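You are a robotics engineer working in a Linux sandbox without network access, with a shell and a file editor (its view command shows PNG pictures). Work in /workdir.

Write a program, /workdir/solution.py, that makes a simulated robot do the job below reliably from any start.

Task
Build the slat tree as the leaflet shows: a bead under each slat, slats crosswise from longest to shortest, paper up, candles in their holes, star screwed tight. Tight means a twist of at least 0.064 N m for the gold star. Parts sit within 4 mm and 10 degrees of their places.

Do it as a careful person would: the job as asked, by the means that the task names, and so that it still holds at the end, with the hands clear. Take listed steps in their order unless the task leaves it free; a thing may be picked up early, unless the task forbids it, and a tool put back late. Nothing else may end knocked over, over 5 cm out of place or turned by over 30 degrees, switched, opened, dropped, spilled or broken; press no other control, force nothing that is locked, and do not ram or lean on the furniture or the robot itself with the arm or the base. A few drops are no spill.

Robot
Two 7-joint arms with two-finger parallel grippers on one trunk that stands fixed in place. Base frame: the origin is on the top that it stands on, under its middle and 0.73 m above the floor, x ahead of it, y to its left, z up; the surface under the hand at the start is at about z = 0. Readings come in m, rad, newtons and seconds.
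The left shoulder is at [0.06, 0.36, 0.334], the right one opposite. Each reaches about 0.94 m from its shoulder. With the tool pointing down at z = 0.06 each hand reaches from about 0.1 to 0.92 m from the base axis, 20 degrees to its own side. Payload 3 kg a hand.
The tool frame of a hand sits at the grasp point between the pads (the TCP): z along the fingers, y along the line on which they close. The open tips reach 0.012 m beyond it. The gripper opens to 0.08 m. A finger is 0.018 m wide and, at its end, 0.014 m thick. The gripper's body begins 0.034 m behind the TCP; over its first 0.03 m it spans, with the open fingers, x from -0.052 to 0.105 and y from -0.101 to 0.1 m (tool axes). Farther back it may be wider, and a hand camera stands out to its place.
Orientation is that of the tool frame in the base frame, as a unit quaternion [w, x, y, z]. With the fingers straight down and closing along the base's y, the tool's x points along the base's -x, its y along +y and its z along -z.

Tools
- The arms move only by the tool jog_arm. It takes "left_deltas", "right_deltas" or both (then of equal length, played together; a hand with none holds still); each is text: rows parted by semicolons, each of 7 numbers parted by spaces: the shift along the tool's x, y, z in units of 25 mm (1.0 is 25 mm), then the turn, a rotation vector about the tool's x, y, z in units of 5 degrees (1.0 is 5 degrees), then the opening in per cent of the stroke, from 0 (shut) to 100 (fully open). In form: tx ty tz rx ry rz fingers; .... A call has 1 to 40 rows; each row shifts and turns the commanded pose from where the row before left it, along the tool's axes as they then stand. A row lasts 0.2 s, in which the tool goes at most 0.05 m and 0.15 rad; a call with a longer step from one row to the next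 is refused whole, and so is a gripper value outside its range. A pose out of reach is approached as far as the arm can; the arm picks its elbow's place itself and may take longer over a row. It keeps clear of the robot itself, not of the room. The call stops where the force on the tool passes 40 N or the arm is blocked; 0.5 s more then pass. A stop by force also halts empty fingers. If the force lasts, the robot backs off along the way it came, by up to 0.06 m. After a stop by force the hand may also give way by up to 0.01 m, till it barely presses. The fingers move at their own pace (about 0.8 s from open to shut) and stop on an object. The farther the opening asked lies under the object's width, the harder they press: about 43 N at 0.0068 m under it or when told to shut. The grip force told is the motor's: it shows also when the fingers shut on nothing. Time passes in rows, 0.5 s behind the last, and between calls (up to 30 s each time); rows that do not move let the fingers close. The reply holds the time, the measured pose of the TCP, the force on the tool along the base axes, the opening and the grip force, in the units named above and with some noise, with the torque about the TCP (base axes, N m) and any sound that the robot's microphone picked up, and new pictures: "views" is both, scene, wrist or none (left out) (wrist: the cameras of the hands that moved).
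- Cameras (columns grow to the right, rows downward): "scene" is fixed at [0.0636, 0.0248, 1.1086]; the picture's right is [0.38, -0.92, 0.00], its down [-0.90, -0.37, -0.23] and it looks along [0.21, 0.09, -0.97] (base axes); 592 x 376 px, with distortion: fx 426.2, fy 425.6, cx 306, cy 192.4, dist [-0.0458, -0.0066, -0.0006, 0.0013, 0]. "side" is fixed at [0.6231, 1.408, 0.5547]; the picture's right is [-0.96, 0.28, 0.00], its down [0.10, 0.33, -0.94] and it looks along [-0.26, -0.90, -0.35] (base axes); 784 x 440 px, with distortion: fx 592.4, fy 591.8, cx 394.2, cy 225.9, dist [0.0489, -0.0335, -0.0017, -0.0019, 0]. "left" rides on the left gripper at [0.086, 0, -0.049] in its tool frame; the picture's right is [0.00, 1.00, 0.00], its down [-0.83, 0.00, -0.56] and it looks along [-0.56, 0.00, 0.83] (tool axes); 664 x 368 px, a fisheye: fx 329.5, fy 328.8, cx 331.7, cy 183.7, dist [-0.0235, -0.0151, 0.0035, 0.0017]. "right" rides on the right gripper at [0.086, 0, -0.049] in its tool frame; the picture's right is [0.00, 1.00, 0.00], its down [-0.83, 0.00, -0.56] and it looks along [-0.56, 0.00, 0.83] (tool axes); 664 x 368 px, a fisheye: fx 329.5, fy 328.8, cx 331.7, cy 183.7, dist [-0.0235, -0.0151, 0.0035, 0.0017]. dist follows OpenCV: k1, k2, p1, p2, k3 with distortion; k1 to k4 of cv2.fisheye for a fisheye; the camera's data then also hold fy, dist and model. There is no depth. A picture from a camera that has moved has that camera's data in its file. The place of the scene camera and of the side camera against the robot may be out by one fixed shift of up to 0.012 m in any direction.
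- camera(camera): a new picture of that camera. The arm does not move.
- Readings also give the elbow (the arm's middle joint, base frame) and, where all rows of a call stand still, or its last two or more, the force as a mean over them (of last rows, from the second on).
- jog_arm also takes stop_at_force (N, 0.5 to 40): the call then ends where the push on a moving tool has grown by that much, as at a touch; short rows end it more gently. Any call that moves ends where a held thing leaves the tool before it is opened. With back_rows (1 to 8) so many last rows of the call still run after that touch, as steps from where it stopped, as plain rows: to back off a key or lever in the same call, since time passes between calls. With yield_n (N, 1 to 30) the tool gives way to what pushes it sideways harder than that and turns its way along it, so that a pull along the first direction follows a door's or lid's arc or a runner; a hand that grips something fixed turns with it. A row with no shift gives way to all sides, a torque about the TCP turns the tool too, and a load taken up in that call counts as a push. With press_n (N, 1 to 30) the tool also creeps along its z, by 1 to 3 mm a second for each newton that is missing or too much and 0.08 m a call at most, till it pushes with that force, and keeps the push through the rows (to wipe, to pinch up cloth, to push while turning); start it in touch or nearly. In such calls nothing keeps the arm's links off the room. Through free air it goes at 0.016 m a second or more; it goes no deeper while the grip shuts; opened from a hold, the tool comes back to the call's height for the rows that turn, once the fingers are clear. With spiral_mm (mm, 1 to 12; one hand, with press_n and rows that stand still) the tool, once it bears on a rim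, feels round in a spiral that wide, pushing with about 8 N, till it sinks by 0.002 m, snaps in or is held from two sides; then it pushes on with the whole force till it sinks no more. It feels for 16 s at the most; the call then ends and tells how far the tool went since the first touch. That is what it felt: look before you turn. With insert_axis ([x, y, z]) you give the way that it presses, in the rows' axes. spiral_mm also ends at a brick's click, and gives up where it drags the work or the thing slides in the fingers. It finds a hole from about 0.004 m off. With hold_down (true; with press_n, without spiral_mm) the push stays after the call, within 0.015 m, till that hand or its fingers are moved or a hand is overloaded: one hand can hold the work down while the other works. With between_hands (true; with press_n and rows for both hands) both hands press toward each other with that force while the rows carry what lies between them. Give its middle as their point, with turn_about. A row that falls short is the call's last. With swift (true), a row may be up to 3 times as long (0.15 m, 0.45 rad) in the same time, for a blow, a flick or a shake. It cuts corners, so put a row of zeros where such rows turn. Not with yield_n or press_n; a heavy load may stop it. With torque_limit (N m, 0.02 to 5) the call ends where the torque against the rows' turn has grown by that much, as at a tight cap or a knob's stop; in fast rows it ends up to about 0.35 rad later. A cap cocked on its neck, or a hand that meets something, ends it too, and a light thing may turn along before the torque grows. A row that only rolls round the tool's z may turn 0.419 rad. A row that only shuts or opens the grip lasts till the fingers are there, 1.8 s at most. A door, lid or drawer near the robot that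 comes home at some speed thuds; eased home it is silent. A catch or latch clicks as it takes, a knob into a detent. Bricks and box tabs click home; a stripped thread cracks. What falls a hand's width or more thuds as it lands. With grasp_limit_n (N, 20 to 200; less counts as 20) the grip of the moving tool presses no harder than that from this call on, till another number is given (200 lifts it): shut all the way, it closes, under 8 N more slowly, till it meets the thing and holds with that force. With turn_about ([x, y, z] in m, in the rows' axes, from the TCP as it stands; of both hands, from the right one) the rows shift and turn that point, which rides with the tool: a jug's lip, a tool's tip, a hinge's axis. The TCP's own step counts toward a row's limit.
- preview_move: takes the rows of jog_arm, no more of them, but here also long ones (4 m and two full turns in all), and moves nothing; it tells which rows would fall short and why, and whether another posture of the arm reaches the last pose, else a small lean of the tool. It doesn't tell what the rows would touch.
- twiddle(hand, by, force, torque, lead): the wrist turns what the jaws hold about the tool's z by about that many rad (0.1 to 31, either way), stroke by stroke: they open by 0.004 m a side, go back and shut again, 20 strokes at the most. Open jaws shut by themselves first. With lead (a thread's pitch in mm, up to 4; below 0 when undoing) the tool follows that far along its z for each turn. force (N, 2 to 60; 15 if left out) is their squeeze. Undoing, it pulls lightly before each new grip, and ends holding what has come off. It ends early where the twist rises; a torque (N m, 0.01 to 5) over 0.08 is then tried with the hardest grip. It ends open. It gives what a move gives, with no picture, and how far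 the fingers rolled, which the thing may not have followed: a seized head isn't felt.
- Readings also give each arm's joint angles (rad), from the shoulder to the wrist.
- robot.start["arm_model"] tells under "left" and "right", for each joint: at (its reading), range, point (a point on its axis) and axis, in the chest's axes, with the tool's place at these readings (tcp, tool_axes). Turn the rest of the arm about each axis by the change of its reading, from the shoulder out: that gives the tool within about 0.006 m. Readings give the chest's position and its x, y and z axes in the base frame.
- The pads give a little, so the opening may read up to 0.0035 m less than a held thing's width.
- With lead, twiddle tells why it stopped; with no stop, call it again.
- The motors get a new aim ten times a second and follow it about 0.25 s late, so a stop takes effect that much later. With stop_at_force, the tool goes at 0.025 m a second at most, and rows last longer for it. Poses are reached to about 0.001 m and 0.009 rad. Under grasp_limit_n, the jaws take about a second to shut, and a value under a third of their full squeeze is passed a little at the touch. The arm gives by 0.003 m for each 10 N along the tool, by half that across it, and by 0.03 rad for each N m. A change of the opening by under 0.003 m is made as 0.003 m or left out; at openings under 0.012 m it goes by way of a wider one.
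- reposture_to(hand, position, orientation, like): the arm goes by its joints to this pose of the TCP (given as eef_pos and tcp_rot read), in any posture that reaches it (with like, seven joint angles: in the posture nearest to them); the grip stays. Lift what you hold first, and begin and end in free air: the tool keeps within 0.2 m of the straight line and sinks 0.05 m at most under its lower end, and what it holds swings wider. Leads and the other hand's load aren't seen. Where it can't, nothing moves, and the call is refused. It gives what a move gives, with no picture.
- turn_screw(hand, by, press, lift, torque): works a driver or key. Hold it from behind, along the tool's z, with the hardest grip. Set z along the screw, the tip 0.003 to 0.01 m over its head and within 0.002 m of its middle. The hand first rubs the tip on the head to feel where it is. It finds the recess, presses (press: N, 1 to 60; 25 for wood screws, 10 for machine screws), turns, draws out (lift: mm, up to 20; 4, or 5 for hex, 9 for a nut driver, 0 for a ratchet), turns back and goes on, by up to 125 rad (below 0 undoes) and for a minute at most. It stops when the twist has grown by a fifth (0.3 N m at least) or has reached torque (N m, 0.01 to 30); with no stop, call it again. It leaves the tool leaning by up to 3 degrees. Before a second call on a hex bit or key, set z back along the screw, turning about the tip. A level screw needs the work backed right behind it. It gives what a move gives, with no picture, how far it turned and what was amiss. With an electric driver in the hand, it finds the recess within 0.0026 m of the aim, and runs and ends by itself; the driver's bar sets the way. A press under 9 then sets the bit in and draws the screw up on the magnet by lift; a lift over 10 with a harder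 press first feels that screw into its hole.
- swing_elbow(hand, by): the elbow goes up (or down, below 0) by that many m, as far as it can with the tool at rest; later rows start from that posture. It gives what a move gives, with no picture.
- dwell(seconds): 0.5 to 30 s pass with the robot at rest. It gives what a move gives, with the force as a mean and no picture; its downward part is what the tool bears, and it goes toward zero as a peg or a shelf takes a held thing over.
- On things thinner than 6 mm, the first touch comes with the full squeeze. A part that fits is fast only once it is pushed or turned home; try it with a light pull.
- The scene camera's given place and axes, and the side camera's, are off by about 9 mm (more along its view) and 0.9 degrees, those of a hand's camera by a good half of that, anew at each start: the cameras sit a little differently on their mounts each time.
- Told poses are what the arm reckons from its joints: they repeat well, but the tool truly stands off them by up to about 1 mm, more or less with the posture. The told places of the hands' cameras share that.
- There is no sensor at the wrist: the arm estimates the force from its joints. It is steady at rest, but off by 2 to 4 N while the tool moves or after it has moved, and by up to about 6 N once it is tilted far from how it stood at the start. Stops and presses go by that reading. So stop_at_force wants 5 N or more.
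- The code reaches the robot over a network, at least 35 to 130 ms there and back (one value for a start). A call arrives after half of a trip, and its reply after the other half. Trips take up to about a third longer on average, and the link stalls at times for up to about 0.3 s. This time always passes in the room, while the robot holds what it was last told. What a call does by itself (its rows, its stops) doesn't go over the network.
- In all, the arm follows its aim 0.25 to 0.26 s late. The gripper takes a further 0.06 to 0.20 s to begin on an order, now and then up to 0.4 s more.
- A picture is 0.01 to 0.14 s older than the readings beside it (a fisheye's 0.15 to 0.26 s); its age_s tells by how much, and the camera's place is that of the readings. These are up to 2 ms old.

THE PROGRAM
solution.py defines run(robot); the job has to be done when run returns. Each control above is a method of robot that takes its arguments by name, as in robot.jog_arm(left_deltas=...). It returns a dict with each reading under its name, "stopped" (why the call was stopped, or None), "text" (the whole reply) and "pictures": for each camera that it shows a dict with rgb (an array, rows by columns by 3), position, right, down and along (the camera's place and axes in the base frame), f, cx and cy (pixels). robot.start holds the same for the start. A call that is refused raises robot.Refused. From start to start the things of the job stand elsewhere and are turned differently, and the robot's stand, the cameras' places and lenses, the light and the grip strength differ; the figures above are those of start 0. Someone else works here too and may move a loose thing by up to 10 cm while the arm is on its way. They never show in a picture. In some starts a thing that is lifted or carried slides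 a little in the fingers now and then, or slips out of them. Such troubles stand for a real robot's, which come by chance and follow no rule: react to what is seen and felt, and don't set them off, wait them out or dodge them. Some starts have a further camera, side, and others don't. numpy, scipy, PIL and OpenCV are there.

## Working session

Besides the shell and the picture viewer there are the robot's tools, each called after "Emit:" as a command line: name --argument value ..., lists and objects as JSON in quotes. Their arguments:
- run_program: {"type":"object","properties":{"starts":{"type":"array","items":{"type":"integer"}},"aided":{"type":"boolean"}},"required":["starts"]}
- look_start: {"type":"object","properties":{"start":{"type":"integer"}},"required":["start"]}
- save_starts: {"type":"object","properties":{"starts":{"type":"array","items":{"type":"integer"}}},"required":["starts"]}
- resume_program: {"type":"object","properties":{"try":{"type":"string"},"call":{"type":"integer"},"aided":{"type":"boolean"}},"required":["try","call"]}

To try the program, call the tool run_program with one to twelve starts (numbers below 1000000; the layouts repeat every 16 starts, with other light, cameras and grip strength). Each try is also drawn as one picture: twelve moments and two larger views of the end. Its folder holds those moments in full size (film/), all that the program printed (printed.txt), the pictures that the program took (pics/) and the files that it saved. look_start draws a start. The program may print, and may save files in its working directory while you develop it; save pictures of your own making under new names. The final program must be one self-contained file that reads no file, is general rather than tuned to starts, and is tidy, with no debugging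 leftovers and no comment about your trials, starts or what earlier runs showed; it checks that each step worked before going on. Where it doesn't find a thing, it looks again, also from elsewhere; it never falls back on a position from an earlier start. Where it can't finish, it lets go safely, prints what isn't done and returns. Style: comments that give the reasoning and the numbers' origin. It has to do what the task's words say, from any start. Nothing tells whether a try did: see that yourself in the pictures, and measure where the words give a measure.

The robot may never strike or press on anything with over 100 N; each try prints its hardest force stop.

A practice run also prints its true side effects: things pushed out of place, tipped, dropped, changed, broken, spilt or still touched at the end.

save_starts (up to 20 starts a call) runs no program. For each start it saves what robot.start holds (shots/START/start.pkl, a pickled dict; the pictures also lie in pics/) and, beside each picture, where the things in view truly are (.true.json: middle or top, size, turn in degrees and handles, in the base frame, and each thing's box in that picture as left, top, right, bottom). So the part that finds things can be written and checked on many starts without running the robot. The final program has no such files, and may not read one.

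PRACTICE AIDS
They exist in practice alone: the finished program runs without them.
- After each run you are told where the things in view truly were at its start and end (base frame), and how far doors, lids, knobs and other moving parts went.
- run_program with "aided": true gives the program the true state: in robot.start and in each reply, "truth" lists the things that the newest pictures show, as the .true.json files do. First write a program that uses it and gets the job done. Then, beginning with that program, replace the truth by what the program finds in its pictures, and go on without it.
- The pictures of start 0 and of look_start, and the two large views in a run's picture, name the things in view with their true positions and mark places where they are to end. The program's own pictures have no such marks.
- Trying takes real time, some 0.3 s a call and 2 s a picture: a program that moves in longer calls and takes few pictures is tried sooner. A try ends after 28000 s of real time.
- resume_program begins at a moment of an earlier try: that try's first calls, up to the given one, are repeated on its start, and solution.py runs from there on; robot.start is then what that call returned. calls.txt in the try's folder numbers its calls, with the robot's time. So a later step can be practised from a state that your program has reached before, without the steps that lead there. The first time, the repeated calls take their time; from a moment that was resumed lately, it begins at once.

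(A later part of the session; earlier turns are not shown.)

```bash
cd /workdir && cat src/40_arm.py src/50_motion.py
```

```text
# ---------------------------------------------------------------------------------------------
# The arms' kinematics and shape
# ---------------------------------------------------------------------------------------------

# The hand in its tool frame, from the data sheet and from pictures taken with the other hand:
# body, the box on its -x side, the camera's stalk and the camera on its +x side.
PALM = (block((-0.021, 0.021), (-0.101, 0.101), (-0.06, -0.034))
        + block((-0.032, 0.032), (-0.104, 0.102), (-0.13, -0.06))
        + block((-0.052, -0.02), (-0.017, 0.017), (-0.078, -0.041))
        + block((-0.04, 0.04), (-0.007, 0.007), (-0.007, 0.007), shift(0.06, 0, -0.072) @ turn("y", -24))
        + block((-0.016, 0.016), (-0.017, 0.017), (-0.028, 0.002), shift(0.086, 0, -0.049) @ turn("y", -34)))
SWEEP = drum(0.11, (-0.13, -0.034))  # what it passes through while the wrist rolls


def fingers(gap):
    solid = []
    for side in (-1, 1):
        solid += block((-0.009, 0.009), sorted((side * gap / 2, side * (gap / 2 + 0.014))), (-0.008, TIP))
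        solid += block((-0.011, 0.011), sorted((side * (gap / 2 + 0.004), side * (gap / 2 + 0.026))), (-0.034, -0.008))
    return solid


class Arm:
    """Joint axes from the robot's own model, with balls around the links."""

    def __init__(self, name, start):
        model = start["arm_model"][name]
        chest = pose(start["chest position"], np.array(start["chest axes"]).T)
        self.name = name
        self.zero = np.array(model["at"])
        self.low, self.high = np.array(model["range"]).T
        self.low[3] = 0.75  # the elbow is straight at 0.47; this keeps 7 mm of reach in hand
        self.points = carry(chest, model["point"])
        self.axes = unit(np.array(model["axis"]) @ chest[:3, :3].T)
        self.tool = chest @ pose(model["tcp"], Rotation.from_matrix(np.array(model["tool_axes"]).T).as_matrix())
        self.shoulder = self.points[1]
        self.sense = np.sign(self.axes[0, 2])  # the left arm counts its rolling joints the other way

        # Link sizes as the scene camera shows them. The forearm passes the wrist on one side.
        p, a, z = self.points, self.axes, self.tool[:3, 2]
        upper, fore = unit(p[2] - p[1]), a[4] * np.sign(a[4] @ (p[4] - p[3]))
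        balls = [(0, p[1] - d * UP, 0.058) for d in (0.1, 0.16)]
        balls += [(0, p[1] + d * a[1], 0.062) for d in (-0.07, 0, 0.07)]
        balls += [(0, p[1] - 0.075 * UP - 0.045 * self.sense * a[1], 0.058)]
        balls += [(1, p[1] + d * upper, 0.06) for d in (0.1, 0.17, 0.24, 0.3)]
        balls += [(3, p[3] + d * a[3], 0.06) for d in (-0.055, 0, 0.055)]
        balls += [(3, p[4] - d * fore, 0.06) for d in (0.33, 0.27, 0.21)]
        balls += [(4, p[4] - d * fore + 0.08 * self.sense * a[5], 0.04) for d in (0.15, 0.11, 0.06)]
        balls += [(4, p[4] + 0.07 * self.sense * a[5], 0.058), (5, p[4], 0.055)]
        balls += [(5, p[6] - d * z, 0.055) for d in (0.147, 0.087)] + [(6, p[6] - 0.032 * z, 0.05)]
        self.link, self.centres, self.radii = (np.array(column) for column in zip(*balls))
        at = pose(self.shoulder * [1, 1, 0])
        # Felt with a slat's end and a finger: from 40 to 150 mm up the column is wider than it looks.
        self.stand = (drum(0.072, (0, 0.04), at) + drum(0.089, (0.038, 0.15), at @ shift(0.011), boxes=8)
                      + block((-0.15, 0.0), (-0.095, 0.095), (0, 0.02), at)
                      + block((-0.15, 0.0), (-0.07, 0.07), (0, 0.13), at))

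    def links(self, q):
        """How each link has moved from where the model gives it: (postures, 7, 4, 4)."""
        steps = np.tile(np.eye(4), (len(q), 7, 1, 1))
        turns = ((q - self.zero)[:, :, None] * self.axes).reshape(-1, 3)
        steps[..., :3, :3] = Rotation.from_rotvec(turns).as_matrix().reshape(-1, 7, 3, 3)
        steps[..., :3, 3] = self.points - np.einsum("njab,jb->nja", steps[..., :3, :3], self.points)
        for j in range(1, 7):
            steps[:, j] = steps[:, j - 1] @ steps[:, j]
        return steps

    def tools(self, q):
        return self.links(q)[:, 6] @ self.tool

    def balls(self, q):
        links = self.links(q)[:, self.link]
        return np.einsum("nbij,bj->nbi", links[..., :3, :3], self.centres) + links[..., :3, 3]

    def strain(self, q):
        """A cost of postures, and its slope: near a joint's end, or with the elbow swung out."""
        over = np.maximum(0.35 - (self.high - q), 0) - np.maximum(0.35 - (q - self.low), 0)
        swing = np.array([0, 0, 0.25, 0, 0.1, 0, 0])
        return (8 * over ** 2 + swing * q ** 2).sum(-1), 16 * over + 2 * swing * q

    def solve(self, q, goals, rounds=40, ease=0.0):
        """Damped least squares from the postures q. With `ease` the elbow also seeks less strain."""
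        q = q.copy()
        for i in range(rounds + 1):
            links = self.links(q)
            tools = links[:, 6] @ self.tool
            miss = np.c_[goals[:, :3, 3] - tools[:, :3, 3],
                         0.3 * rotvec(goals[:, :3, :3] @ tools[:, :3, :3].transpose(0, 2, 1))]
            if i == rounds:
                return q, norm(miss, axis=1) < 0.001
            axes = np.einsum("njab,jb->nja", links[..., :3, :3], self.axes)
            points = np.einsum("njab,jb->nja", links[..., :3, :3], self.points) + links[..., :3, 3]
            J = np.concatenate([np.cross(axes, tools[:, None, :3, 3] - points), 0.3 * axes], axis=2)
            wish = -np.clip(ease * self.strain(q)[1], -0.15, 0.15) * (i < rounds - 6)
            rest = miss - np.einsum("nja,nj->na", J, wish)
            step = wish + (J @ np.linalg.solve(J.transpose(0, 2, 1) @ J + 1e-4 * np.eye(6), rest[..., None]))[..., 0]
            step /= np.maximum(1, np.abs(step).max(axis=1, keepdims=True) / 0.4)
            q = np.clip(q + step, self.low + 0.02, self.high - 0.02)

    def postures(self, goals, swings=(0.0,)):
        """Elbow-up postures for each goal: (goals, tries, 7), and which of them reach it."""
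        wrists = goals[:, :3, 3] - 0.2 * goals[:, :3, 2] - self.shoulder
        bearing = np.arctan2(wrists[:, 1], wrists[:, 0])
        yaw = np.arctan2(-goals[:, 0, 1], goals[:, 1, 1])
        roll = wrap(self.sense * (bearing - yaw) - (self.low[6] + self.high[6]) / 2, 2 * np.pi)
        seeds = np.tile([0, 0, 0, 2.3, 0, 0.85, 0], (len(goals), len(swings), 1)).astype(float)
        seeds[..., 0] = self.sense * bearing[:, None] - swings
        seeds[..., 2] = swings
        seeds[..., 6] = (roll + (self.low[6] + self.high[6]) / 2)[:, None]
        seeds = np.clip(seeds, self.low + 0.1, self.high - 0.1).reshape(-1, 7)
        q, reached = self.solve(seeds, np.repeat(goals, len(swings), axis=0), ease=0.15)
        return q.reshape(len(goals), -1, 7), reached.reshape(len(goals), -1)


# ---------------------------------------------------------------------------------------------
# Moving a hand clear of everything known
# ---------------------------------------------------------------------------------------------

class Trouble(Exception):
    """A step didn't work. The job looks at things anew and tries it again."""


# The scene camera's pole stands between the arms, with a bracket that reaches forward.
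POLE = drum(0.05, (0, 0.06)) + block((-0.03, 0.03), (-0.03, 0.03), (0, 1.1)) + block((0, 0.065), (-0.035, 0.035), (0.05, 0.2))
CAMERA = shift(0.086, 0, -0.049) @ turn("y", -34)  # in the tool frame; it looks along its z
SPARE = 0.013  # the fingers open this much wider than what they take or let go
Reach = collections.namedtuple("Reach", "cost index tool high posture")


class Hand:
    def __init__(self, name, scene):
        self.name, self.scene = name, scene
        self.arm = Arm(name, scene.robot.start)
        self.opening = 0.08
        self.load, self.grip, self.width = None, None, 0.0  # the thing held, its pose in the tool frame, its width
        self.camera = Camera(np.eye(4), np.array([1.08, 1, 0.84]))
        self.side = np.sign(self.arm.shoulder[1])
        self.failures = np.zeros((0, 7))  # postures from which a step went wrong
        self.bumps = np.zeros((0, 3))  # where the TCP was heading when the arm met something unknown
        # Where it waits while the other hand works: high up, and on the open side also swung out.
        rest = shift(-0.24, 0.74, 0.42) @ downward(128) if name == "left" else shift(0.4, -0.33, 0.54) @ downward()
        self.rest = self.arm.postures(rest[None])[0][0, 0]

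    @property
    def other(self):
        return next(hand for hand in self.scene.hands if hand is not self)

    @property
    def q(self):
        return np.array(self.scene.readings[f"{self.name}_joint angles"])

    @property
    def gap(self):
        return self.scene.readings[f"{self.name}_finger_gap"]

    @property
    def pose(self):
        rotation = Rotation.from_quat(np.roll(self.scene.readings[f"{self.name}_tcp_rot"], -1))
        return pose(self.scene.readings[f"{self.name}_eef_pos"], rotation.as_matrix())

    @property
    def roll(self):
        """Degrees that the wrist stands from the middle of its range, counted the way that tightens a screw."""
        sense = np.sign(self.arm.axes[6] @ self.arm.tool[:3, 2])
        return sense * np.degrees(self.q[6] - (self.arm.low[6] + self.arm.high[6]) / 2)

    def front(self):
        """The fingers as they stand, with what they hold."""
        return fingers(self.gap) + (moved(self.grip, self.load.solid) if self.load else [])

    def shape(self):
        return moved(self.pose, PALM + self.front())

    def view(self, picture):
        blockers = POLE + moved(self.pose, fingers(self.gap)) + moved(self.other.pose, PALM + fingers(self.other.gap))
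        for hand in self.scene.hands:
            links = zip(hand.arm.balls(hand.q[None])[0], hand.arm.radii, hand.arm.link)
            blockers += hand.arm.stand + [(pose(centre), np.full(3, 0.9 * radius)) for centre, radius, link in links
                                          if hand is not self or link < 4]
        return View(picture, self.camera, blockers)

    def look(self):
        """A picture may be 0.26 s old, so the hand rests first."""
        self.scene.call("dwell", seconds=0.5)
        return self.view(self.scene.robot.camera(camera=self.name)["pictures"][self.name])

    def look_at(self, target, distance, yaw, lean, avoid=()):
        """A picture of the target from about that side, or None if the arm can't get there."""
        changes = list(itertools.product((0, 20, -20, 40, -40), (0, 10, -10)))
        cameras = [downward(yaw + a, lean + b) @ CAMERA for a, b in changes]
        tools = np.array([pose(target - distance * T[:3, 2], T[:3, :3]) @ inv(CAMERA) for T in cameras])
        solid = self.scene.obstacles() + self.other.shape() + list(avoid)
        costs = [abs(a) / 20 + abs(b) / 10 for a, b in changes]
        reach = next(self.reaches(tools, costs, self.front(), np.zeros(3), solid, self.other.q), None)
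        if not reach or not self.travel(reach.posture):
            return None
        view = self.look()
        view.blockers += moved(self.pose, self.front())
        return view

    # ----- clearances -----

    def hand_gaps(self, tools, front, solid):
        """The palm keeps 3 mm more than the fingers, as small turns move its ends farther.

        The robot itself stops the hand some 15 mm from a column.
        """
        return np.min([solid_gaps(tools, PALM, solid + self.scene.ground()) - 0.003, solid_gaps(tools, front, solid),
                       solid_gaps(tools, PALM + front, self.scene.stands(), far=0.055) - 0.013], axis=0)

    def arm_gaps(self, q, front, solid, partner):
        """Room of the links, and of the hand from both arms. Links keep 10 mm more, for the elbow's play.

        The robot itself stops some 25 mm from the other arm's shoulder and upper arm.
        """
        arm, other = self.arm, self.other.arm
        balls, tools, outer = arm.balls(q), arm.tools(q), arm.link >= 4
        solid = solid + self.scene.ground() + other.stand + moved(other.tools(partner[None])[0], PALM)
        gaps = [ball_gaps(balls[:, arm.link > 0], arm.radii[arm.link > 0], solid) - 0.01,
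                ball_gaps(balls[:, outer], arm.radii[outer], arm.stand) - 0.01]
        others = np.broadcast_to(other.balls(partner[None]), balls.shape)
        for own, centres, radii in ((outer, balls[:, arm.link < 2], arm.radii[arm.link < 2]),
                                    (arm.link > 0, others, other.radii + 0.03 * (other.link < 2))):
            between = norm(balls[:, own, None] - centres[:, None], axis=-1) - arm.radii[own, None] - radii
            local = np.einsum("nbi,nij->nbj", centres - tools[:, None, :3, 3], tools[:, :3, :3])
            gaps += [between.min(axis=(1, 2)) - 0.01, ball_gaps(local, radii, PALM + front) - 0.01]
        return np.min(gaps, axis=0)

    def reaches(self, tools, costs, front, rise, solid, partner=None):
        """Ways to stand at one of `tools` and move straight by `rise` from there, roughly best first."""
        partner = self.other.rest if partner is None else partner
        costs, shares, swings = np.array(costs), (0, 0.15, 0.35, 0.65, 1), (0.0, 0.7, -0.7, 1.4, -1.4)
        lines = np.repeat(tools[None], len(shares), axis=0)
        lines[..., :3, 3] += np.reshape(shares, (-1, 1, 1)) * rise
        left = np.nonzero(solid_gaps(tools, front, self.scene.ground(), far=0.002) > 0.0005)[0]
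        left, found = left[np.argsort(costs[left], kind="stable")], []
        for first in range(0, len(left), 48):
            batch = left[first:first + 48]
            while found and found[0].cost < costs[batch[0]] + 6:  # an easy way costs about 3 more than its tool pose
                yield found.pop(0)
            room = self.hand_gaps(lines[:, batch].reshape(-1, 4, 4), front, solid).reshape(len(shares), -1).min(0)
            batch, room = batch[room > 0.001], room[room > 0.001]
            if not len(batch):
                continue
            q, good = self.arm.postures(tools[batch], swings)
            q, index, room = q[good], np.repeat(batch, len(swings))[good.ravel()], np.repeat(room, len(swings))[good.ravel()]
            if not len(q):
                continue
            cost = costs[index] + 0.012 / (room + 0.002) + self.arm.strain(q)[0]
            room = self.arm_gaps(q, front, solid, partner)
            for line in lines[2::2]:
                q, good = self.arm.solve(q, line[index], rounds=8)
                room = np.minimum(room, np.where(good, self.arm_gaps(q, front, solid, partner), -1))
            cost += 0.03 / (np.abs(room) + 0.01) + self.arm.strain(q)[0] + 0.15 * np.abs(q - self.q).max(axis=1)
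            failures = (np.abs(q[:, None] - self.failures).max(axis=-1) < 0.3).sum(axis=1)
            found += [Reach(cost[i] + 4 * failures[i], index[i], tools[index[i]], lines[-1, index[i]], q[i])
                      for i in np.nonzero((room > 0) & (failures < 3))[0]]
            found.sort(key=lambda reach: reach.cost)
        yield from found

    def over(self, point, rise=0.0):
        """The best way to stand straight over a point with room for the wrist to roll, or None."""
        tools = np.array([pose(point) @ downward(yaw) for yaw in range(0, 360, 90)])
        return next(self.reaches(tools, np.zeros(4), SWEEP, rise * UP, self.scene.obstacles(self.scene.tree())), None)

    def roomiest(self, steps):
        """Of some short steps in the tool's axes, the one that leaves the arm the most room."""
        q, good = self.arm.solve(np.array([self.q] * len(steps)), self.pose @ steps)
        return steps[np.argmax(good + self.path_gaps(q) - 0.01 * self.arm.strain(q)[0])]

    def failed(self, posture, text):
        """The trouble to raise. Other postures are then preferred, so that the next try goes differently."""
        self.failures = np.r_[self.failures, [posture]]
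        return Trouble(text)

    # ----- long moves, by the joints -----

    def path_gaps(self, q):
        front, solid, tools = self.front(), self.scene.obstacles(), self.arm.tools(q)
        solid = solid + self.other.shape()
        return np.min([self.hand_gaps(tools, front, solid), self.arm_gaps(q, front, solid, self.other.q),
                       solid_gaps(tools, front, self.scene.ground()),
                       norm(tools[:, None, :3, 3] - self.bumps, axis=-1).min(axis=1, initial=1) - 0.08], axis=0)

    def route(self, goal, margin, detours, banned):
        """The quickest chain of joint-space lines that keeps the margin, by way of raised postures and random detours."""
        ends = np.array([self.q, goal])
        tools = self.arm.tools(ends)
        seeds, vias, random = [], [], np.random.default_rng(detours)
        for q, tool in zip(ends, tools):
            outward = unit((tool[:3, 3] - self.arm.shoulder) * [1, 1, 0])
            for height, out in itertools.product((0.0, 0.2, 0.31, 0.38), (0, 0.1, -0.1)):
                seeds.append(q)
                vias.append(pose(out * outward + UP * max(height - tool[2, 3], 0.02)) @ tool)
        for share in random.uniform(-0.5, 1.5, detours).clip(0, 1):
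            seeds.append(ends[0] + share * (ends[1] - ends[0]))
            away = random.normal(size=3) * random.choice((0.03, 0.08, 0.15))
            vias.append(shift(*away[:2], abs(away[2])) @ self.arm.tools(seeds[-1][None])[0])
        eases = 0.15 * (np.arange(len(vias)) % 2)[:, None]
        vias, good = self.arm.solve(np.array(seeds), np.array(vias), rounds=15, ease=eases)
        between = np.linspace(*ends, 7)
        # High up, near and far, on bearings between the ends', with their rolls or one between.
        middle = np.array([(q[0] + q[2], raised, 0, bent, 0, wrist, roll) for q in between for roll in (q[6], *ends[:, 6])
                           for raised, bent, wrist in ((-0.24, 2.11, 1.27), (-0.69, 2.53, 1.3))])
        nodes = np.concatenate([ends, vias[good], np.clip(middle, self.arm.low + 0.1, self.arm.high - 0.1)])
        room = self.path_gaps(nodes)

        def needed(points):  # less near the two ends, which may well lie close to things
            away = norm(points[:, None] - tools[:, :3, 3], axis=-1)
            return np.minimum(margin, (room[:2] - 0.004 + 3 * margin * away).min(axis=1))

        def free(a, b):
            q = np.linspace(a, b, 4 + int(np.abs(b - a).max() / 0.04))
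            points = self.arm.tools(q)[:, :3, 3]
            straight = np.linspace(points[0], points[-1], len(q))
            return (norm(points - straight, axis=1).max() < 0.16 and points[:, 2].min() > straight[:, 2].min() - 0.03
                    and (self.path_gaps(q) >= needed(points)).all())

        nodes = nodes[room >= needed(self.arm.tools(nodes)[:, :3, 3])]
        times = 0.8 + 1.4 * np.abs(nodes[:, None] - nodes).max(axis=-1)  # seconds that reposture_to takes
        for refused in banned:
            times[0, np.abs(nodes - refused).max(axis=1) < 0.05] = np.inf
        checked = set()
        while True:
            before = csgraph.dijkstra(times, indices=1, return_predecessors=True, directed=False)[1]
            if before[0] < 0:
                return None
            chain = [0]
            while chain[-1] != 1:
                chain.append(before[chain[-1]])
            for a, b in zip(chain, chain[1:]):
                if (a, b) not in checked and not free(nodes[a], nodes[b]):
                    times[a, b] = times[b, a] = np.inf
                    break
                checked.add((a, b))
            else:
                return nodes[chain[1:]]

    def reposture(self, q):
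        tool = self.arm.tools(q[None])[0]
        stopped = self.scene.call("reposture_to", hand=self.name, position=tool[:3, 3].tolist(), like=q.tolist(),
                                  orientation=np.roll(Rotation.from_matrix(tool[:3, :3]).as_quat(), 1).tolist())
        self.follow()
        if stopped:
            at = self.pose[:3, 3]
            self.bumps = np.r_[self.bumps, [at + 0.03 * unit(tool[:3, 3] - at)]]
            raise Trouble(f"the {self.name} arm was stopped on its way: {stopped}")

    def travel(self, goal):
        """Goes to a posture, and tells whether there was a free way."""
        banned = []
        for _ in range(6):
            if np.abs(goal - self.q).max() < 0.003:
                return True
            routes = (self.route(goal, *effort, banned) for effort in ((0.035, 0), (0.02, 0), (0.015, 40), (0.008, 100), (0.006, 400)))
            chain = next((chain for chain in routes if chain is not None), None)
            if chain is None:
                break
            try:
                for q in chain:
                    self.reposture(q)
                return True
            except self.scene.robot.Refused:
                banned.append(q)
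        self.failures = np.r_[self.failures, [goal]]
        return False

    def go(self, goal):
        if not self.travel(goal):
            raise Trouble(f"no free way for the {self.name} arm")

    def park(self):
        """If the other hand bars the way, that one goes first."""
        if np.abs(self.q - self.rest).max() > 0.15 and not self.travel(self.rest):
            self.other.go(self.other.rest)
            self.go(self.rest)

    # ----- short moves, in straight lines -----

    def rows(self, goals, step, degrees):
        rows, at = [], self.pose
        for goal in goals:
            start, count = at, int(max(np.divide(apart(at, goal), (step, degrees)))) + 1
            for share in np.arange(1, count + 1) / count:
                local = inv(at) @ blend(start, goal, share)
                rows.append([*local[:3, 3] / 0.025, *np.degrees(rotvec(local)) / 5])
                at = at @ local
        return "; ".join(" ".join(f"{value:.5f}" for value in [*row, self.opening / 0.0008]) for row in rows or [[0] * 6])

    def move(self, *goals, step=0.015, degrees=8, **options):
        """Straight through the goals, so far in each row. With options that end it at a touch, tells if they did."""
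        stopped = self.scene.call("jog_arm", **{f"{self.name}_deltas": self.rows(goals, step, degrees)}, views="none", **options)
        self.follow()
        if goals and not options and (stopped or apart(self.pose, goals[-1])[0] > 0.005):
            raise self.failed(self.q, f"the {self.name} hand fell short: {stopped or 'out of reach'}")
        return stopped

    def spin(self, by, axis, rate=8, **options):
        """Rolls by so many degrees, `rate` in a row, about the upright line through the point `axis`."""
        pivot, tool = pose(axis), self.pose
        turns = np.linspace(0, by, int(abs(by) / rate) + 2)[1:]
        if "press_n" in options:  # a push takes about a second to build up
            turns = np.r_[np.zeros(4), turns]
        return self.move(*(pivot @ turn("z", -a) @ inv(pivot) @ tool for a in turns), degrees=rate + 0.1, **options)

    def set_fingers(self, opening):
        if opening != self.opening:
            self.opening = opening
            self.move()

    def follow(self):
        """What the hand holds goes with it, unless it has left the fingers."""
        if self.load:
            self.load.pose = self.pose @ self.grip
            if self.gap < 0.004 or "left the tool" in (self.scene.readings["stopped"] or ""):
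                lost, self.load.pose, self.load = self.load, None, None
                raise Trouble(f"the {lost.name} slipped out of the fingers")

    def take(self, thing, grasp):
        """Shuts the fingers, and tells by their gap whether they have it; the pads give by up to 3.5 mm."""
        self.set_fingers(0.0)
        if not grasp.width - 0.004 < self.gap < grasp.width + 0.002:
            self.set_fingers(grasp.width + SPARE)
            return False
        off = inv(self.pose) @ thing.pose @ grasp.tool
        centred = twist(np.r_[off[:3, 3], rotvec(off)] * [1, 0, 1, 0, 1, 0])  # the pads square it between them
        self.load, self.grip, self.width = thing, centred @ inv(grasp.tool), grasp.width
        return True

    def lift(self, high):
        """Toward `high`, as far as what the hand holds stays clear of the arm's column."""
        line = np.array([blend(self.pose, high, share) for share in np.linspace(0.2, 1, 9)])
        clear = np.minimum.accumulate(solid_gaps(line, self.front(), self.arm.stand) > 0.008)
        self.move(line[max(clear.sum() - 1, 0)])

    def release(self, spare=SPARE):
        self.load = None
        self.set_fingers(self.width + spare)

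    def let_go(self, rise, spare=SPARE):
        if self.load:
            self.release(spare)
        self.move(shift(z=rise) @ self.pose, stop_at_force=20)  # if it falls short, the next long move finds a way out
```

```bash
cd /workdir && cat src/60_scene.py
```

```text
# ---------------------------------------------------------------------------------------------
# Where things are
# ---------------------------------------------------------------------------------------------

MOUNTS = leeway(6, 6, 0.5, 0.5)  # the data sheet's play of a hand camera on its mount
SEATED = leeway(1, 0.7, 1, 3)  # a part's play on the rod


def pinched(tool):
    """The play of a thing between the pads."""
    return leeway((4, 1.2), 3, (1.5, 10), 1.5, tool)


class Scene:
    """The robot's latest readings and what is known of the things. A thing without a pose is missing."""

    def __init__(self, robot):
        self.robot, self.readings = robot, robot.start
        self.hands = [Hand(name, self) for name in ("left", "right")]
        self.leaflet, self.foot, self.rack, self.star = Leaflet(), Foot(), Rack(), Star()
        self.beads, self.candles = [Bead() for _ in range(6)], [Candle() for _ in range(6)]
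        self.slats = [Slat(length) for length in SLAT_LENGTHS]
        self.everything = [self.foot, self.rack, *self.slats, *self.beads, self.star, *self.candles]
        self.stack = []  # the beads and slats on the rod, from the bottom up
        self.lit = {}  # the candle in each hole, by (slat, socket)
        self.calibrated = False

    def call(self, method, **arguments):
        self.readings = getattr(self.robot, method)(**arguments)
        return self.readings["stopped"]

    def holder(self, thing):
        return next((hand for hand in self.hands if hand.load is thing), None)

    def known(self):
        return [thing for thing in (self.leaflet, *self.everything) if thing.pose is not None]

    def missing(self):
        return [thing for thing in self.everything if thing.pose is None]

    def star_is_on(self):
        return self.star.pose is not None and self.on_rod(self.star, Foot.stud - 0.001)

    def on_rod(self, thing, below):
        local = inv(self.foot.pose) @ thing.pose
        return bool(norm(local[:2, 3]) < 0.004 and local[2, 3] < below)

    def tree(self):
        parts = [self.foot, *self.stack, *self.lit.values(), *[self.star] * self.star_is_on()]
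        return [part for part in parts if not self.holder(part)]

    def spare(self, things):
        """Those that are found and not yet on the tree; first what a hand holds, then the nearest to the tree."""
        things = [thing for thing in things if thing.pose is not None and thing not in self.tree()]
        return sorted(things, key=lambda thing: (not self.holder(thing), norm(thing.place - self.foot.place)))

    def seat(self, level):
        """The place of the stack's part number `level`. The longest slat lies left to right, as the leaflet shows."""
        height = Foot.top + 0.0268 * (level // 2) + (0.0209 if level % 2 else 0.0074)
        return self.foot.pose @ shift(z=height) @ turn("z", 90 + 90 * (level // 2))

    def holes(self):
        return [(slat, socket) for slat in self.slats for socket in slat.sockets]

    def turn_tree(self, by):
        """Notes a turn of so many degrees, clockwise."""
        pivot = pose(self.foot.place)
        for part in self.tree():
            part.pose = pivot @ turn("z", -by) @ inv(pivot) @ part.pose

    def tree_heading(self):
        """Once all slats are on, they show it better than the rod, which they hide."""
        yaw = heading(self.foot.pose)
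        return yaw + np.mean([wrap(heading(slat.pose) - yaw, 90) for slat in self.slats]) if len(self.stack) == 12 else yaw

    def ground(self):
        return moved(self.leaflet.pose, Leaflet.ground)

    def stands(self):
        return [box for hand in self.hands for box in hand.arm.stand]

    def built(self, count=6, candles=False):
        """The solid that so many slats will make on the rod."""
        seats = [(slat, self.seat(2 * i + 1)) for i, slat in enumerate(self.slats[:count])]
        return sum([moved(seat, slat.solid) for slat, seat in seats]
                   + [moved(seat @ pose(socket), Candle.solid) for slat, seat in seats for socket in slat.sockets if candles], [])

    def coming(self, thing):
        """What will be on the tree by the time a loose thing's turn comes, with 6 mm to spare."""
        count = 6
        if thing in self.slats:
            count = self.slats.index(thing)
        elif thing in self.beads:
            count = (len(self.stack) + 1) // 2 + self.spare(self.beads).index(thing)
        return grown(self.built(count, candles=thing is self.star), 0.006)

    def obstacles(self, skip=()):
        things = [thing for thing in self.known() if thing not in skip and not self.holder(thing)]
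        return POLE + moved(self.leaflet.pose, Leaflet.room) + [box for thing in things for box in thing.body()]

    # ----- things in pictures -----

    def confirm(self, thing, views, spread, reach=10):
        """Fits a thing near where it should be. If it doesn't show there, its pose stays as it was."""
        before = thing.pose
        fit([([thing], spread)], views, self.known(), reach)
        found = match([thing], views, self.known())
        if found.share < thing.sure - 0.1 or found.seen < 0.1:
            thing.pose = before
        return thing.pose is not before

    def arrange(self):
        """Sets the tree's parts where its build puts them. Only a slat's turn within its play, and the star, are free."""
        before = self.foot.pose
        self.foot.pose = shift(*before[:2, 3], BOARD) @ turn("z", self.tree_heading())
        if self.star in self.tree():
            self.star.pose = self.foot.pose @ pose((inv(before) @ self.star.pose)[:3, 3]) @ turn("z", heading(self.star.pose) - heading(self.foot.pose))
        for level, part in enumerate(self.stack):
            part.pose = pose(self.seat(level)[:3, 3]) @ turn("z", heading(part.pose))
        for (slat, socket), candle in self.lit.items():
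            candle.pose = slat.pose @ pose(socket)

    def fit_tree(self, views, groups=(), mounts=(), tilt=0.3):
        """Fits the tree as these pictures show it, arm errors and all; each slat with its candles has a little play."""
        self.arrange()
        parts = self.tree()
        before = [part.pose for part in parts]
        slats = [([slat, *(candle for hole, candle in self.lit.items() if hole[0] is slat)], leeway(0.25, 0.2, tilt, 2))
                 for slat in self.stack[1::2]]
        fit([(parts, leeway(4, 0.7, 0.1, 1)), *slats, *groups], views, self.known(), reach=10, mounts=mounts)
        if match([self.foot, *self.stack], views, self.known()).share < 0.6:
            for part, T in zip(parts, before):
                part.pose = T
            raise Trouble("the tree isn't where it was")

    def choose(self, thing, seeds, views, spread, least=None):
        """Takes the seed from which the thing fits best without lying in something else, if it fits well."""
        best, winner = least or thing.sure, None
        for thing.pose in seeds:
            fit([([thing], spread)], views, self.known())
            found = match([thing], views, self.known())
            if found.share > best and found.seen > min(0.5, 0.15 * len(views)) and not self.overlaps(thing):
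                best, winner = found.share, thing.pose
                if best > thing.sure + 0.1:
                    break
        thing.pose = winner
        return winner is not None

    def overlaps(self, thing):
        """By more than the solids' coarseness. The rod goes through things, and candles stand in their holes."""
        skip = [thing, self.foot, self.rack, *(self.slats if thing in self.candles else self.candles)]
        if thing in (self.leaflet, self.foot):
            return False
        return solid_gaps(thing.pose[None], thing.solid, self.obstacles(skip) + self.ground())[0] < -0.006

    def settle(self, thing, views):
        """What lies nearly flat on board or table is taken to lie flat, which makes its place surer."""
        for ground, rest in itertools.product((BOARD, 0), thing.rests):
            normal = thing.pose[:3, :3] @ rest[2, :3]
            if angle(normal, UP) < thing.flat and abs(thing.place[2] - ground - rest[2, 3]) < 0.002:
                thing.pose = pose((*thing.place[:2], ground + rest[2, 3]), pointing(UP, normal)[:3, :3].T @ thing.pose[:3, :3])
                fit([([thing], STANDING)], views, self.known(), reach=3)
                return STANDING
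        return LEANING

    def search(self, thing, views):
        """Poses on board and table where something of the thing's colour and footprint shows."""
        solid = self.obstacles(self.tree() if thing is self.foot and thing.pose is not None else [thing])
        for rest in thing.rests:
            height = BOARD + carry(rest, thing.outlines[0].points)[:, 2].mean()
            for T in Plan(views, self.leaflet, thing.colour, height, solid).search(thing, rest, 6):
                yield shift(z=BOARD) @ T

    def find_again(self, thing, views):
        """A loose thing, near where it lay or else anywhere in these pictures."""
        if not self.choose(thing, itertools.chain([thing.pose], self.search(thing, views)), views, leeway(20, 2, 6, 30)):
            raise Trouble(f"the {thing.name} isn't where it was")
        self.settle(thing, views)

    def find_held(self, hand, views):
        """How a thing sits in the fingers now: it may have slid along the pads, or swung between them."""
        thing, tool = hand.load, hand.pose
        slips = [np.eye(4), *(turn("y", swing) for swing in (12, -12, 25, -25)),
                 *(shift(x / 1000, 0, z / 1000) for x in (0, 8, -8, 16, -16) for z in (0, 6))]
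        if not self.choose(thing, (tool @ slip @ hand.grip for slip in slips), views, pinched(tool), thing.sure - 0.08):
            thing.pose = tool @ hand.grip
            return False
        hand.grip = inv(tool) @ thing.pose
        return True

    def place_tree(self, seeds, views):
        """Moves the foot, with all that is on it, to whichever of the seeds fits best."""
        before, parts = self.foot.pose, self.tree()[1:] if self.foot.pose is not None else []
        local = [inv(before) @ part.pose for part in parts]

        def stand(place):
            self.foot.pose = place
            for part, T in zip(parts, local):
                part.pose = place @ T

        best, winner = 0.5, before
        for seed in seeds:
            stand(seed)
            fit([([self.foot, *parts], STANDING)], views, self.known())
            share = match([self.foot, *parts], views, self.known()).share
            if share > best + 0.01:
                best, winner = share, self.foot.pose
        stand(winner)
        if winner is before:
            raise Trouble("the tree's foot isn't to be seen")

    def find_foot(self, views):
        """If someone has moved the tree, its parts have gone along. The rod's square repeats every 90 degrees."""
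        yaws = (0, 30, -30)
        if self.foot.pose is not None:
            with contextlib.suppress(Trouble):
                return self.fit_tree(views)
            yaws = heading(self.foot.pose) + np.array(sorted(range(-80, 100, 20), key=abs) if self.stack[1:] else yaws)
        places = list(self.search(self.foot, views))[:3]
        self.place_tree([place @ turn("z", yaw) for place in places for yaw in yaws], views)

    def other_places(self, thing):
        """Where a missing thing may be apart from the ground: on the rod, or in a hole."""
        if isinstance(thing, Candle):
            racked = [] if self.rack.pose is None else [self.rack.pose @ shift(x, 0, 0.0005) for x in Rack.sockets]
            return racked + [shift(z=z) @ slat.pose @ pose(socket) for slat, socket in self.holes() for z in (0, 0.005)
                             if slat in self.stack]
        if thing is self.star and len(self.stack) == 12:
            return [self.foot.pose @ shift(z=z) @ turn("z", yaw) for z in (0.2, 0.205) for yaw in range(0, 180, 20)]
        if thing in self.next_parts():
            seat = self.seat(len(self.stack))
            return [shift(z=z) @ seat for z in np.arange(0, BOARD + Foot.stud + 0.01 - seat[2, 3], 0.012)]
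        return []

    def next_parts(self):
        level = len(self.stack)
        return [] if level == 12 else [self.slats[level // 2]] if level % 2 else self.beads

    def review(self, views):
        """Checks each loose thing, and searches for those that are missing. A candle stays in its hole unless plainly gone."""
        self.find_foot(views)
        shown = {hole: match([candle], views, self.known()) for hole, candle in self.lit.items()}
        self.lit = {hole: self.lit[hole] for hole, found in shown.items() if found.share > 0.3 or found.seen < 1}
        fixed = [self.foot, *self.stack, *self.lit.values()]
        free = [thing for thing in self.everything if thing not in fixed and not self.holder(thing)]
        spreads = {thing: STANDING if thing is self.rack else UPRIGHT if thing in self.candles else LEANING for thing in free}
        for thing in free:
            if thing.pose is not None:
                self.choose(thing, [thing.pose], views, spreads[thing])
        for thing in free:
            if thing.pose is None and not self.choose(thing, self.other_places(thing), views, UPRIGHT):
                self.choose(thing, self.search(thing, views), views, STANDING if thing is self.rack else LEANING)
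        groups = [([thing], self.settle(thing, views)) for thing in self.spare(free) if thing not in (self.rack, *self.candles)]
        if not self.calibrated:
            self.calibrated = True
            groups.append(([self.foot], STANDING))
            fit(groups, views, self.known(), reach=4, mounts=[(hand.camera, MOUNTS) for hand in self.hands])
            self.review(views + [view for hand in self.hands for view in self.calibrate_closely(hand, groups)])
        self.take_stock()

    def take_stock(self):
        """Counts as placed what is within the task's 4 mm and 10 degrees of its place."""
        seat = self.seat(len(self.stack))
        for part in self.spare(self.next_parts()):
            turned = 0 if isinstance(part, Bead) else abs(wrap(heading(part.pose) - heading(seat), 180))
            if norm(part.place - seat[:3, 3]) < 0.004 and max(angle(part.pose[:3, 2], UP), turned) < 10 and not self.holder(part):
                self.stack.append(part)
                break
        for (slat, socket), candle in itertools.product(self.holes(), self.spare(self.candles)):
            if slat in self.stack and not self.holder(candle) and angle(candle.pose[:3, 2], UP) < 10:
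                off = candle.place - carry(slat.pose, socket)
                if norm(off[:2]) < 0.004 and abs(off[2]) < 0.008:  # the job presses home what stands high
                    self.lit[slat, socket] = candle

    # ----- looking around -----

    def find_leaflet(self):
        """The leaflet tells where board and walls are. Till then the hands stay high, and the elbows over the shoulders."""
        for hand in self.hands:
            hand.move(shift(z=0.42 - hand.pose[2, 3]) @ hand.pose, step=0.04)
        shifts = np.array(list(itertools.product(np.arange(-0.12, 0.14, 0.008), np.arange(-0.3, 0.3, 0.008), [0])))
        views, seeds = [], []
        for x, y in ((0.34, 0.35), (0.42, 0.18), (0.46, 0.34)):
            for hand in self.hands:
                hand.reposture(hand.arm.postures((shift(x, hand.side * y, 0.42) @ downward())[None])[0][0, 0])
                views.append(hand.look())
            for view in views[-2:]:
                self.leaflet.pose = shift(0.5, view.pose[1, 3], BOARD)
                sweep(self.leaflet, view, shifts)
                fit([([self.leaflet], STANDING)], [view])
                seeds.append((match([self.leaflet], [view]), self.leaflet.pose))
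            found, self.leaflet.pose = max(seeds, key=lambda seed: seed[0].share * seed[0].seen)
            if found.share > 0.4 and found.seen > 0.5:
                return views
        self.leaflet.pose = None
        raise Trouble("the leaflet isn't to be seen")

    def calibrate(self, views):
        """A first fit of the cameras' mounts, on the leaflet; and their colour casts, by the board's middle colour."""
        fit([([self.leaflet], STANDING)], views, reach=24, mounts=[(hand.camera, MOUNTS) for hand in self.hands])
        board = carry(self.leaflet.pose, list(itertools.product(np.arange(-0.33, 0, 0.02), np.arange(-0.42, 0.42, 0.02), [0])))
        for hand in self.hands:
            seen = [(view, view.project(board)) for view in views if view.camera is hand.camera]
            colours = np.concatenate([view.read(pixels)[view.shows(pixels)] for view, pixels in seen])
            hand.camera.tint[:] *= np.median(colours / colours[:, 1:2], axis=0)

    def calibrate_closely(self, hand, groups):
        """Over the rod only the wrist rolls: the arm's own errors stay the same, and near and far things both show."""
        over = hand.over(self.foot.place + 0.245 * UP)
        middle, views = (hand.arm.low[6] + hand.arm.high[6]) / 2, []
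        hand.other.park()
        for roll in (-2.1, 0, 2.1) if over else ():
            if hand.travel(np.r_[over.posture[:6], middle + roll]):
                views.append(hand.look())
        if len(views) == 3:
            fit(groups, views, self.known(), reach=5, mounts=[(hand.camera, leeway(1.5, 1.5, 0.3, 0.3))])
        return views

    def survey(self):
        """Each hand looks at its half of the board from four sides; then, for what is missing, from elsewhere."""
        views = self.find_leaflet() if self.leaflet.pose is None else []
        rounds = ([(-0.2, 0.2, 0.42, *side) for side in ((0, 30), (80, 10), (160, 20), (-80, 25))],
                  [(-0.4, 0.1, 0.4, 0, 40), (-0.4, 0.45, 0.4, 0, 30), (0, 0.42, 0.38, 40, 20), (-0.17, 0.08, 0.36, 90, -10)])
        for looks in rounds:
            for hand in self.hands:
                hand.other.park()
                for x, y, distance, yaw, lean in looks:
                    views.append(hand.look_at(carry(self.leaflet.pose, (x, hand.side * y, 0)), distance, hand.side * yaw, lean))
            views = [view for view in views if view]
            if not self.calibrated:
                self.calibrate(views)
            self.review(views)
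            if not self.missing():
                return
```

```bash
cd /workdir && cat src/70_fetch.py
```

```text
# ---------------------------------------------------------------------------------------------
# Getting a thing into the hand that can put it in its place
# ---------------------------------------------------------------------------------------------

# Where a thing is to go, from how far above it comes, and what gives way to it there.
Errand = collections.namedtuple("Errand", "seat rise yielding", defaults=[()])
Way = collections.namedtuple("Way", "cost hand grasp pick")


class Fetcher:
    def __init__(self, scene):
        self.scene = scene

    def picks(self, hand, thing, grasps, solid):
        """Ways to take a thing where it lies: from above, or else along the fingers or from only just above.

        If it leans, the hand may stay up to 16 degrees nearer to level than it does; the pads then square it.
        """
        for width, group in itertools.groupby(grasps, key=lambda grasp: grasp.width):
            options, tried = [], set()
            for grasp in group:
                tool = thing.pose @ grasp.tool
                slope = np.degrees(np.arcsin(np.clip(tool[2, 1], -1, 1)))
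                options.append((grasp, tool, grasp.cost))
                for cant in np.clip(slope, -16, 16) * np.array([0.5, 1]) if 6 < abs(slope) < 25 else ():
                    options.append((grasp, tool @ shift(z=0.007) @ turn("x", cant) @ shift(z=-0.007), grasp.cost + abs(cant) / 4))
            group, tools, costs = (list(column) for column in zip(*options))
            tools, costs = np.array(tools), np.array(costs)
            closing = tools[:, :3, 1]
            upward = unit(UP - closing * closing[:, 2:])
            rises = np.r_[0.06 * upward, -0.06 * tools[:, :3, 2], 0.025 * upward]
            for pick in hand.reaches(np.r_[tools, tools, tools], np.r_[costs, costs + 4, costs + 8], fingers(width + SPARE), rises, solid):
                if pick.index not in tried:
                    tried.add(pick.index)
                    yield Way(pick.cost, hand, group[pick.index % len(group)], pick)

    def put(self, hand, thing, grasp, errand):
        tools = errand.seat @ thing.twins @ grasp.tool
        return next(hand.reaches(tools, np.zeros(len(tools)), fingers(grasp.width + SPARE), errand.rise * UP,
                                 self.scene.obstacles([thing, *errand.yielding])), None)

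    def best_way(self, thing, errand=None, solid=None):
        """The best way to take the thing. One that doesn't serve for the errand means a second grip, and costs more."""
        solid = self.scene.obstacles([thing]) if solid is None else solid
        grasps, ways = list(thing.grasps()), []
        for hand in self.scene.hands if errand else ():
            tried = []
            for way in self.picks(hand, thing, [grasp for grasp in grasps if thing.serves(grasp.tool)], solid):
                if not any(np.allclose(twin, way.grasp.tool) for twin in tried):
                    tried += list(thing.twins @ way.grasp.tool)
                    put = self.put(hand, thing, way.grasp, errand)
                    if put:
                        ways.append(way._replace(cost=way.cost + put.cost))
                    if put or len(tried) > 20 * len(thing.twins):
                        break
        for hand in self.scene.hands if all(way.cost > 12 for way in ways) else ():
            usual = min((grasp for grasp in grasps if thing.serves(grasp.tool)), key=lambda grasp: grasp.cost)
            for way in itertools.islice(self.picks(hand, thing, grasps, solid), 1):
                ways.append(way._replace(cost=way.cost + (18 if errand and not self.put(hand.other, thing, usual, errand) else 10)))
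        return min(ways, key=lambda way: way.cost, default=None)

    def close_in(self, hand, thing, grasp, pick, tool):
        """Down to `tool` the way the pick was planned, and shut. A stop within 3 mm of it is the board under the tips."""
        high = pose(pick.high[:3, 3] - pick.tool[:3, 3]) @ tool
        hand.move(high)
        hand.move(tool, stop_at_force=10)
        if apart(hand.pose, tool)[0] > 0.003 or not hand.take(thing, grasp):
            hand.move(high)
            raise hand.failed(pick.posture, f"the fingers missed the {thing.name}")
        return high

    def seize(self, thing, errand=None):
        """Grips a thing; tells the hand, and the pose it came from. Plans anew if the close look shows the thing elsewhere."""
        for _ in range(6):
            way = self.best_way(thing, errand)
            if way is None:
                self.unblock(thing)
                continue
            hand, planned = way.hand, thing.pose
            hand.other.park()
            hand.set_fingers(way.grasp.width + SPARE)
            if not hand.travel(way.pick.posture):
                continue
            self.scene.find_again(thing, [hand.look()])
            thing.pose = min(thing.pose @ thing.twins, key=lambda twin: apart(twin, planned)[1])
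            distance, degrees = apart(planned, thing.pose)
            if distance < 0.004 and degrees < 8:
                return hand, self.close_in(hand, thing, way.grasp, way.pick, thing.pose @ inv(planned) @ way.pick.tool)
        raise Trouble(f"the {thing.name} can't be taken")

    def pick_up(self, thing, errand=None):
        hand, high = self.seize(thing, errand)
        hand.lift(high)
        return hand

    def unblock(self, thing):
        """Lays aside a neighbour that keeps the fingers from the thing; failing that, slides the thing out."""
        scene = self.scene
        neighbours = scene.spare([*scene.beads, *scene.slats, scene.star])
        for other in sorted(neighbours, key=lambda other: solid_gaps(thing.pose[None], thing.solid, other.body(), far=0.1)[0])[:4]:
            if other is not thing and self.best_way(thing, solid=scene.obstacles([thing, other])) and self.best_way(other):
                return self.lay_aside(self.pick_up(other))
        self.drag(thing)

    def slides(self, thing):
        """Level shifts, the shortest first, that bring the thing clear of its neighbours to where it can be taken."""
        scene, start = self.scene, thing.pose
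        solid = scene.obstacles([thing])
        for length, yaw in itertools.product((0.04, 0.07, 0.1, 0.14, 0.19), range(0, 360, 20)):
            slide = carry(turn("z", yaw), (length, 0, 0))
            line = np.array([pose(share * slide) @ start for share in np.linspace(0, 1, 9)])
            gaps = [solid_gaps(line, thing.solid, others, far=0.004) for others in (solid + scene.stands(), scene.ground())]
            if all(gap.min() > gap[0] - 0.001 for gap in gaps):
                thing.pose = line[-1]
                way = self.best_way(thing, solid=grown(solid, 0.005))
                thing.pose = start
                if way:
                    yield slide

    def drag(self, thing):
        """Shut fingers need less room than open ones, and the pads hold better on the thing than it does on the board."""
        scene, solid = self.scene, self.scene.obstacles([thing])
        touches = list(itertools.product(thing.backs, range(0, 360, 15), (0, 15, -15, -25, 30, 45)))
        tools = np.array([pinch(carry(thing.pose, point) + depth * UP, yaw, lean, 0, -0.009 * np.sign(lean))
                          for (point, depth), yaw, lean in touches]).reshape(-1, 4, 4)
        costs = np.array([abs(lean) / 15 + 40 * norm(point[:2]) for (point, _), _, lean in touches])
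        presses = [(hand, press) for hand in scene.hands
                   for press in itertools.islice(hand.reaches(tools, costs, fingers(0), 0.05 * UP, solid), 120)]
        presses = {(hand, press.index): press for hand, press in sorted(presses, key=lambda way: -way[1].cost)}  # the best of each
        for slide in self.slides(thing) if presses else ():
            for (hand, _), press in sorted(presses.items(), key=lambda item: item[1].cost):
                if all(next(hand.reaches(tool[None], [0], fingers(0), slide, solid), None) for tool in (press.tool, press.high)):
                    return self.slide(hand, thing, press, slide)
        raise Trouble(f"the {thing.name} is out of both hands' reach")

    def slide(self, hand, thing, press, slide):
        planned = thing.place
        hand.other.park()
        hand.set_fingers(0.0)
        hand.go(press.posture)
        self.scene.find_again(thing, [hand.look()])
        if norm(thing.place - planned) < 0.005:
            hand.move(shift(z=-0.004) @ press.tool, stop_at_force=6)
            pressed = shift(z=-0.002) @ hand.pose  # about 7 N, by the arm's give
            hand.move(pressed, pose(slide) @ pressed, step=0.008)
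            thing.pose = pose(slide) @ thing.pose
            hand.move(shift(z=0.052) @ hand.pose)
            self.scene.find_again(thing, [hand.look()])

    def spot(self, hand, rests):
        """A way to lay what the hand holds on a free patch of the board, where the tree will leave room for a hand.

        If the hand can't lean enough to lay it flat, it is set on an edge, from which it tips flat.
        """
        scene, thing, grasp = self.scene, hand.load, inv(hand.grip)
        points = np.concatenate([outline.points for outline in thing.outlines])
        solid, tools, costs = scene.obstacles() + scene.coming(thing), [], []
        places = np.array(list(itertools.product(np.arange(-0.31, 0.1, 0.03), np.arange(-0.39, 0.4, 0.03), [0])))
        for rest, yaw in itertools.product(rests, range(0, 360, 45)):
            lying = turn("z", yaw) @ min(rest @ thing.twins, key=lambda T: (T @ grasp)[2, 2])
            ends = places[:, None] + carry(lying, points)
            inside = (ends[..., 0].min(axis=1) > -0.335) & (np.abs(ends[..., 1]).max(axis=1) < 0.43)
            spots = np.array([scene.leaflet.pose @ pose(place) for place in places[inside]])
            room = solid_gaps(spots @ lying, thing.solid, solid + scene.stands(), far=0.06)
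            for tip in (0, 15, -15, 30, -30):
                tool = lying @ grasp @ turn("y", tip)
                rise = 0.001 - carry(tool @ hand.grip, points)[:, 2].min()
                drop = rise + (tool @ hand.grip - lying)[2, 3]
                if drop < 0.012 and (tip == 0 or tool[2, 2] < (lying @ grasp)[2, 2]):
                    tools.append(spots[room > 0.015] @ shift(z=rise) @ tool)
                    costs.append(0.25 / room[room > 0.015] + 3 * np.abs(tools[-1][:, 1, 3]) + 600 * drop)
        return next(hand.reaches(np.concatenate(tools), np.concatenate(costs), fingers(hand.width + SPARE), 0.05 * UP, solid), None)

    def lay_aside(self, hand, spot=None):
        spot = spot or self.spot(hand, hand.load.rests[:hand.load.steady])
        if spot is None:
            raise Trouble(f"there is no room to lay the {hand.load.name} down")
        hand.other.park()
        hand.go(spot.posture)
        hand.move(spot.tool, stop_at_force=6)
        hand.release()
        hand.move(spot.high)

    def meeting(self, giver):
        """Postures in which the giver offers the thing, high over the board, and the other hand can take it."""
        scene, thing, taker = self.scene, giver.load, giver.other
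        offers = list(itertools.product((0.36, 0.43, 0.3), (0, 0.1, -0.1), (0, 25, -25), (45, 30, 60, 90)))
        tools = np.array([shift(x, y, 0.38) @ downward(90 * taker.side + yaw, -lean) for x, y, yaw, lean in offers])
        costs = [abs(lean - 45) / 30 + 3 * abs(y) for _, y, _, lean in offers]
        grasps = [grasp for grasp in thing.grasps() if thing.serves(grasp.tool)]
        best, tried = None, set()
        for offer in giver.reaches(tools, costs, giver.front(), np.zeros(3), scene.obstacles()):
            if offer.index in tried or best and offer.cost > best[0] - 2:
                continue
            tried.add(offer.index)
            takes = offer.tool @ giver.grip @ np.array([grasp.tool for grasp in grasps])
            solid = scene.obstacles() + moved(offer.tool, PALM + fingers(giver.width + SPARE))
            take = next(taker.reaches(takes, [grasp.cost for grasp in grasps], fingers(grasps[0].width + SPARE),
                                      -0.07 * takes[:, :3, 2], solid, offer.posture), None)
            if take and (best is None or offer.cost + take.cost < best[0]):
                best = (offer.cost + take.cost, offer, take, grasps[take.index])
        return best

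    def hand_over(self, giver, offer, take, grasp):
        scene, thing, taker = self.scene, giver.load, giver.other
        taker.park()
        giver.go(offer.posture)
        taker.set_fingers(grasp.width + SPARE)
        taker.go(take.posture)
        if not scene.find_held(giver, [giver.look(), taker.look()]):
            self.lay_aside(giver)
            raise Trouble(f"the {thing.name} has shifted in the fingers")
        scene.confirm(thing, [taker.look()], leeway(1.5, 1.5, 0.5, 0.5), reach=5)  # the two arms differ by 1 to 2 mm
        self.close_in(taker, thing, grasp, take, thing.pose @ grasp.tool)
        giver.release()
        giver.move(giver.pose @ shift(z=-0.08))
        giver.park()
        return taker

    def fetch(self, things, errand):
        """Brings one of the things over the errand's seat; returns the hand that holds it."""
        scene = self.scene
        spare = scene.spare(things)
        if not spare:
            raise Trouble(f"no {things[0].name} is to be seen")
        thing = spare[0]
        for hand in scene.hands:
            if hand.load and hand.load is not thing:
                self.lay_aside(hand)
        for _ in range(3):
            hand = scene.holder(thing) or self.pick_up(thing, errand)
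            grasp = Grasp(0, inv(hand.grip), hand.width)
            put = thing.serves(grasp.tool) and self.put(hand, thing, grasp, errand)
            if put:
                hand.other.park()
                hand.go(put.posture)
                return hand
            upright = [rest for rest in thing.rests[:thing.steady] if rest[2, 2] > 0.9]
            spot = upright and self.spot(hand, upright)
            meeting = not spot and self.meeting(hand)
            if meeting:
                self.hand_over(hand, *meeting[1:])
            else:
                self.lay_aside(hand, spot)
        raise Trouble(f"the {thing.name} can't be brought to its place")
```

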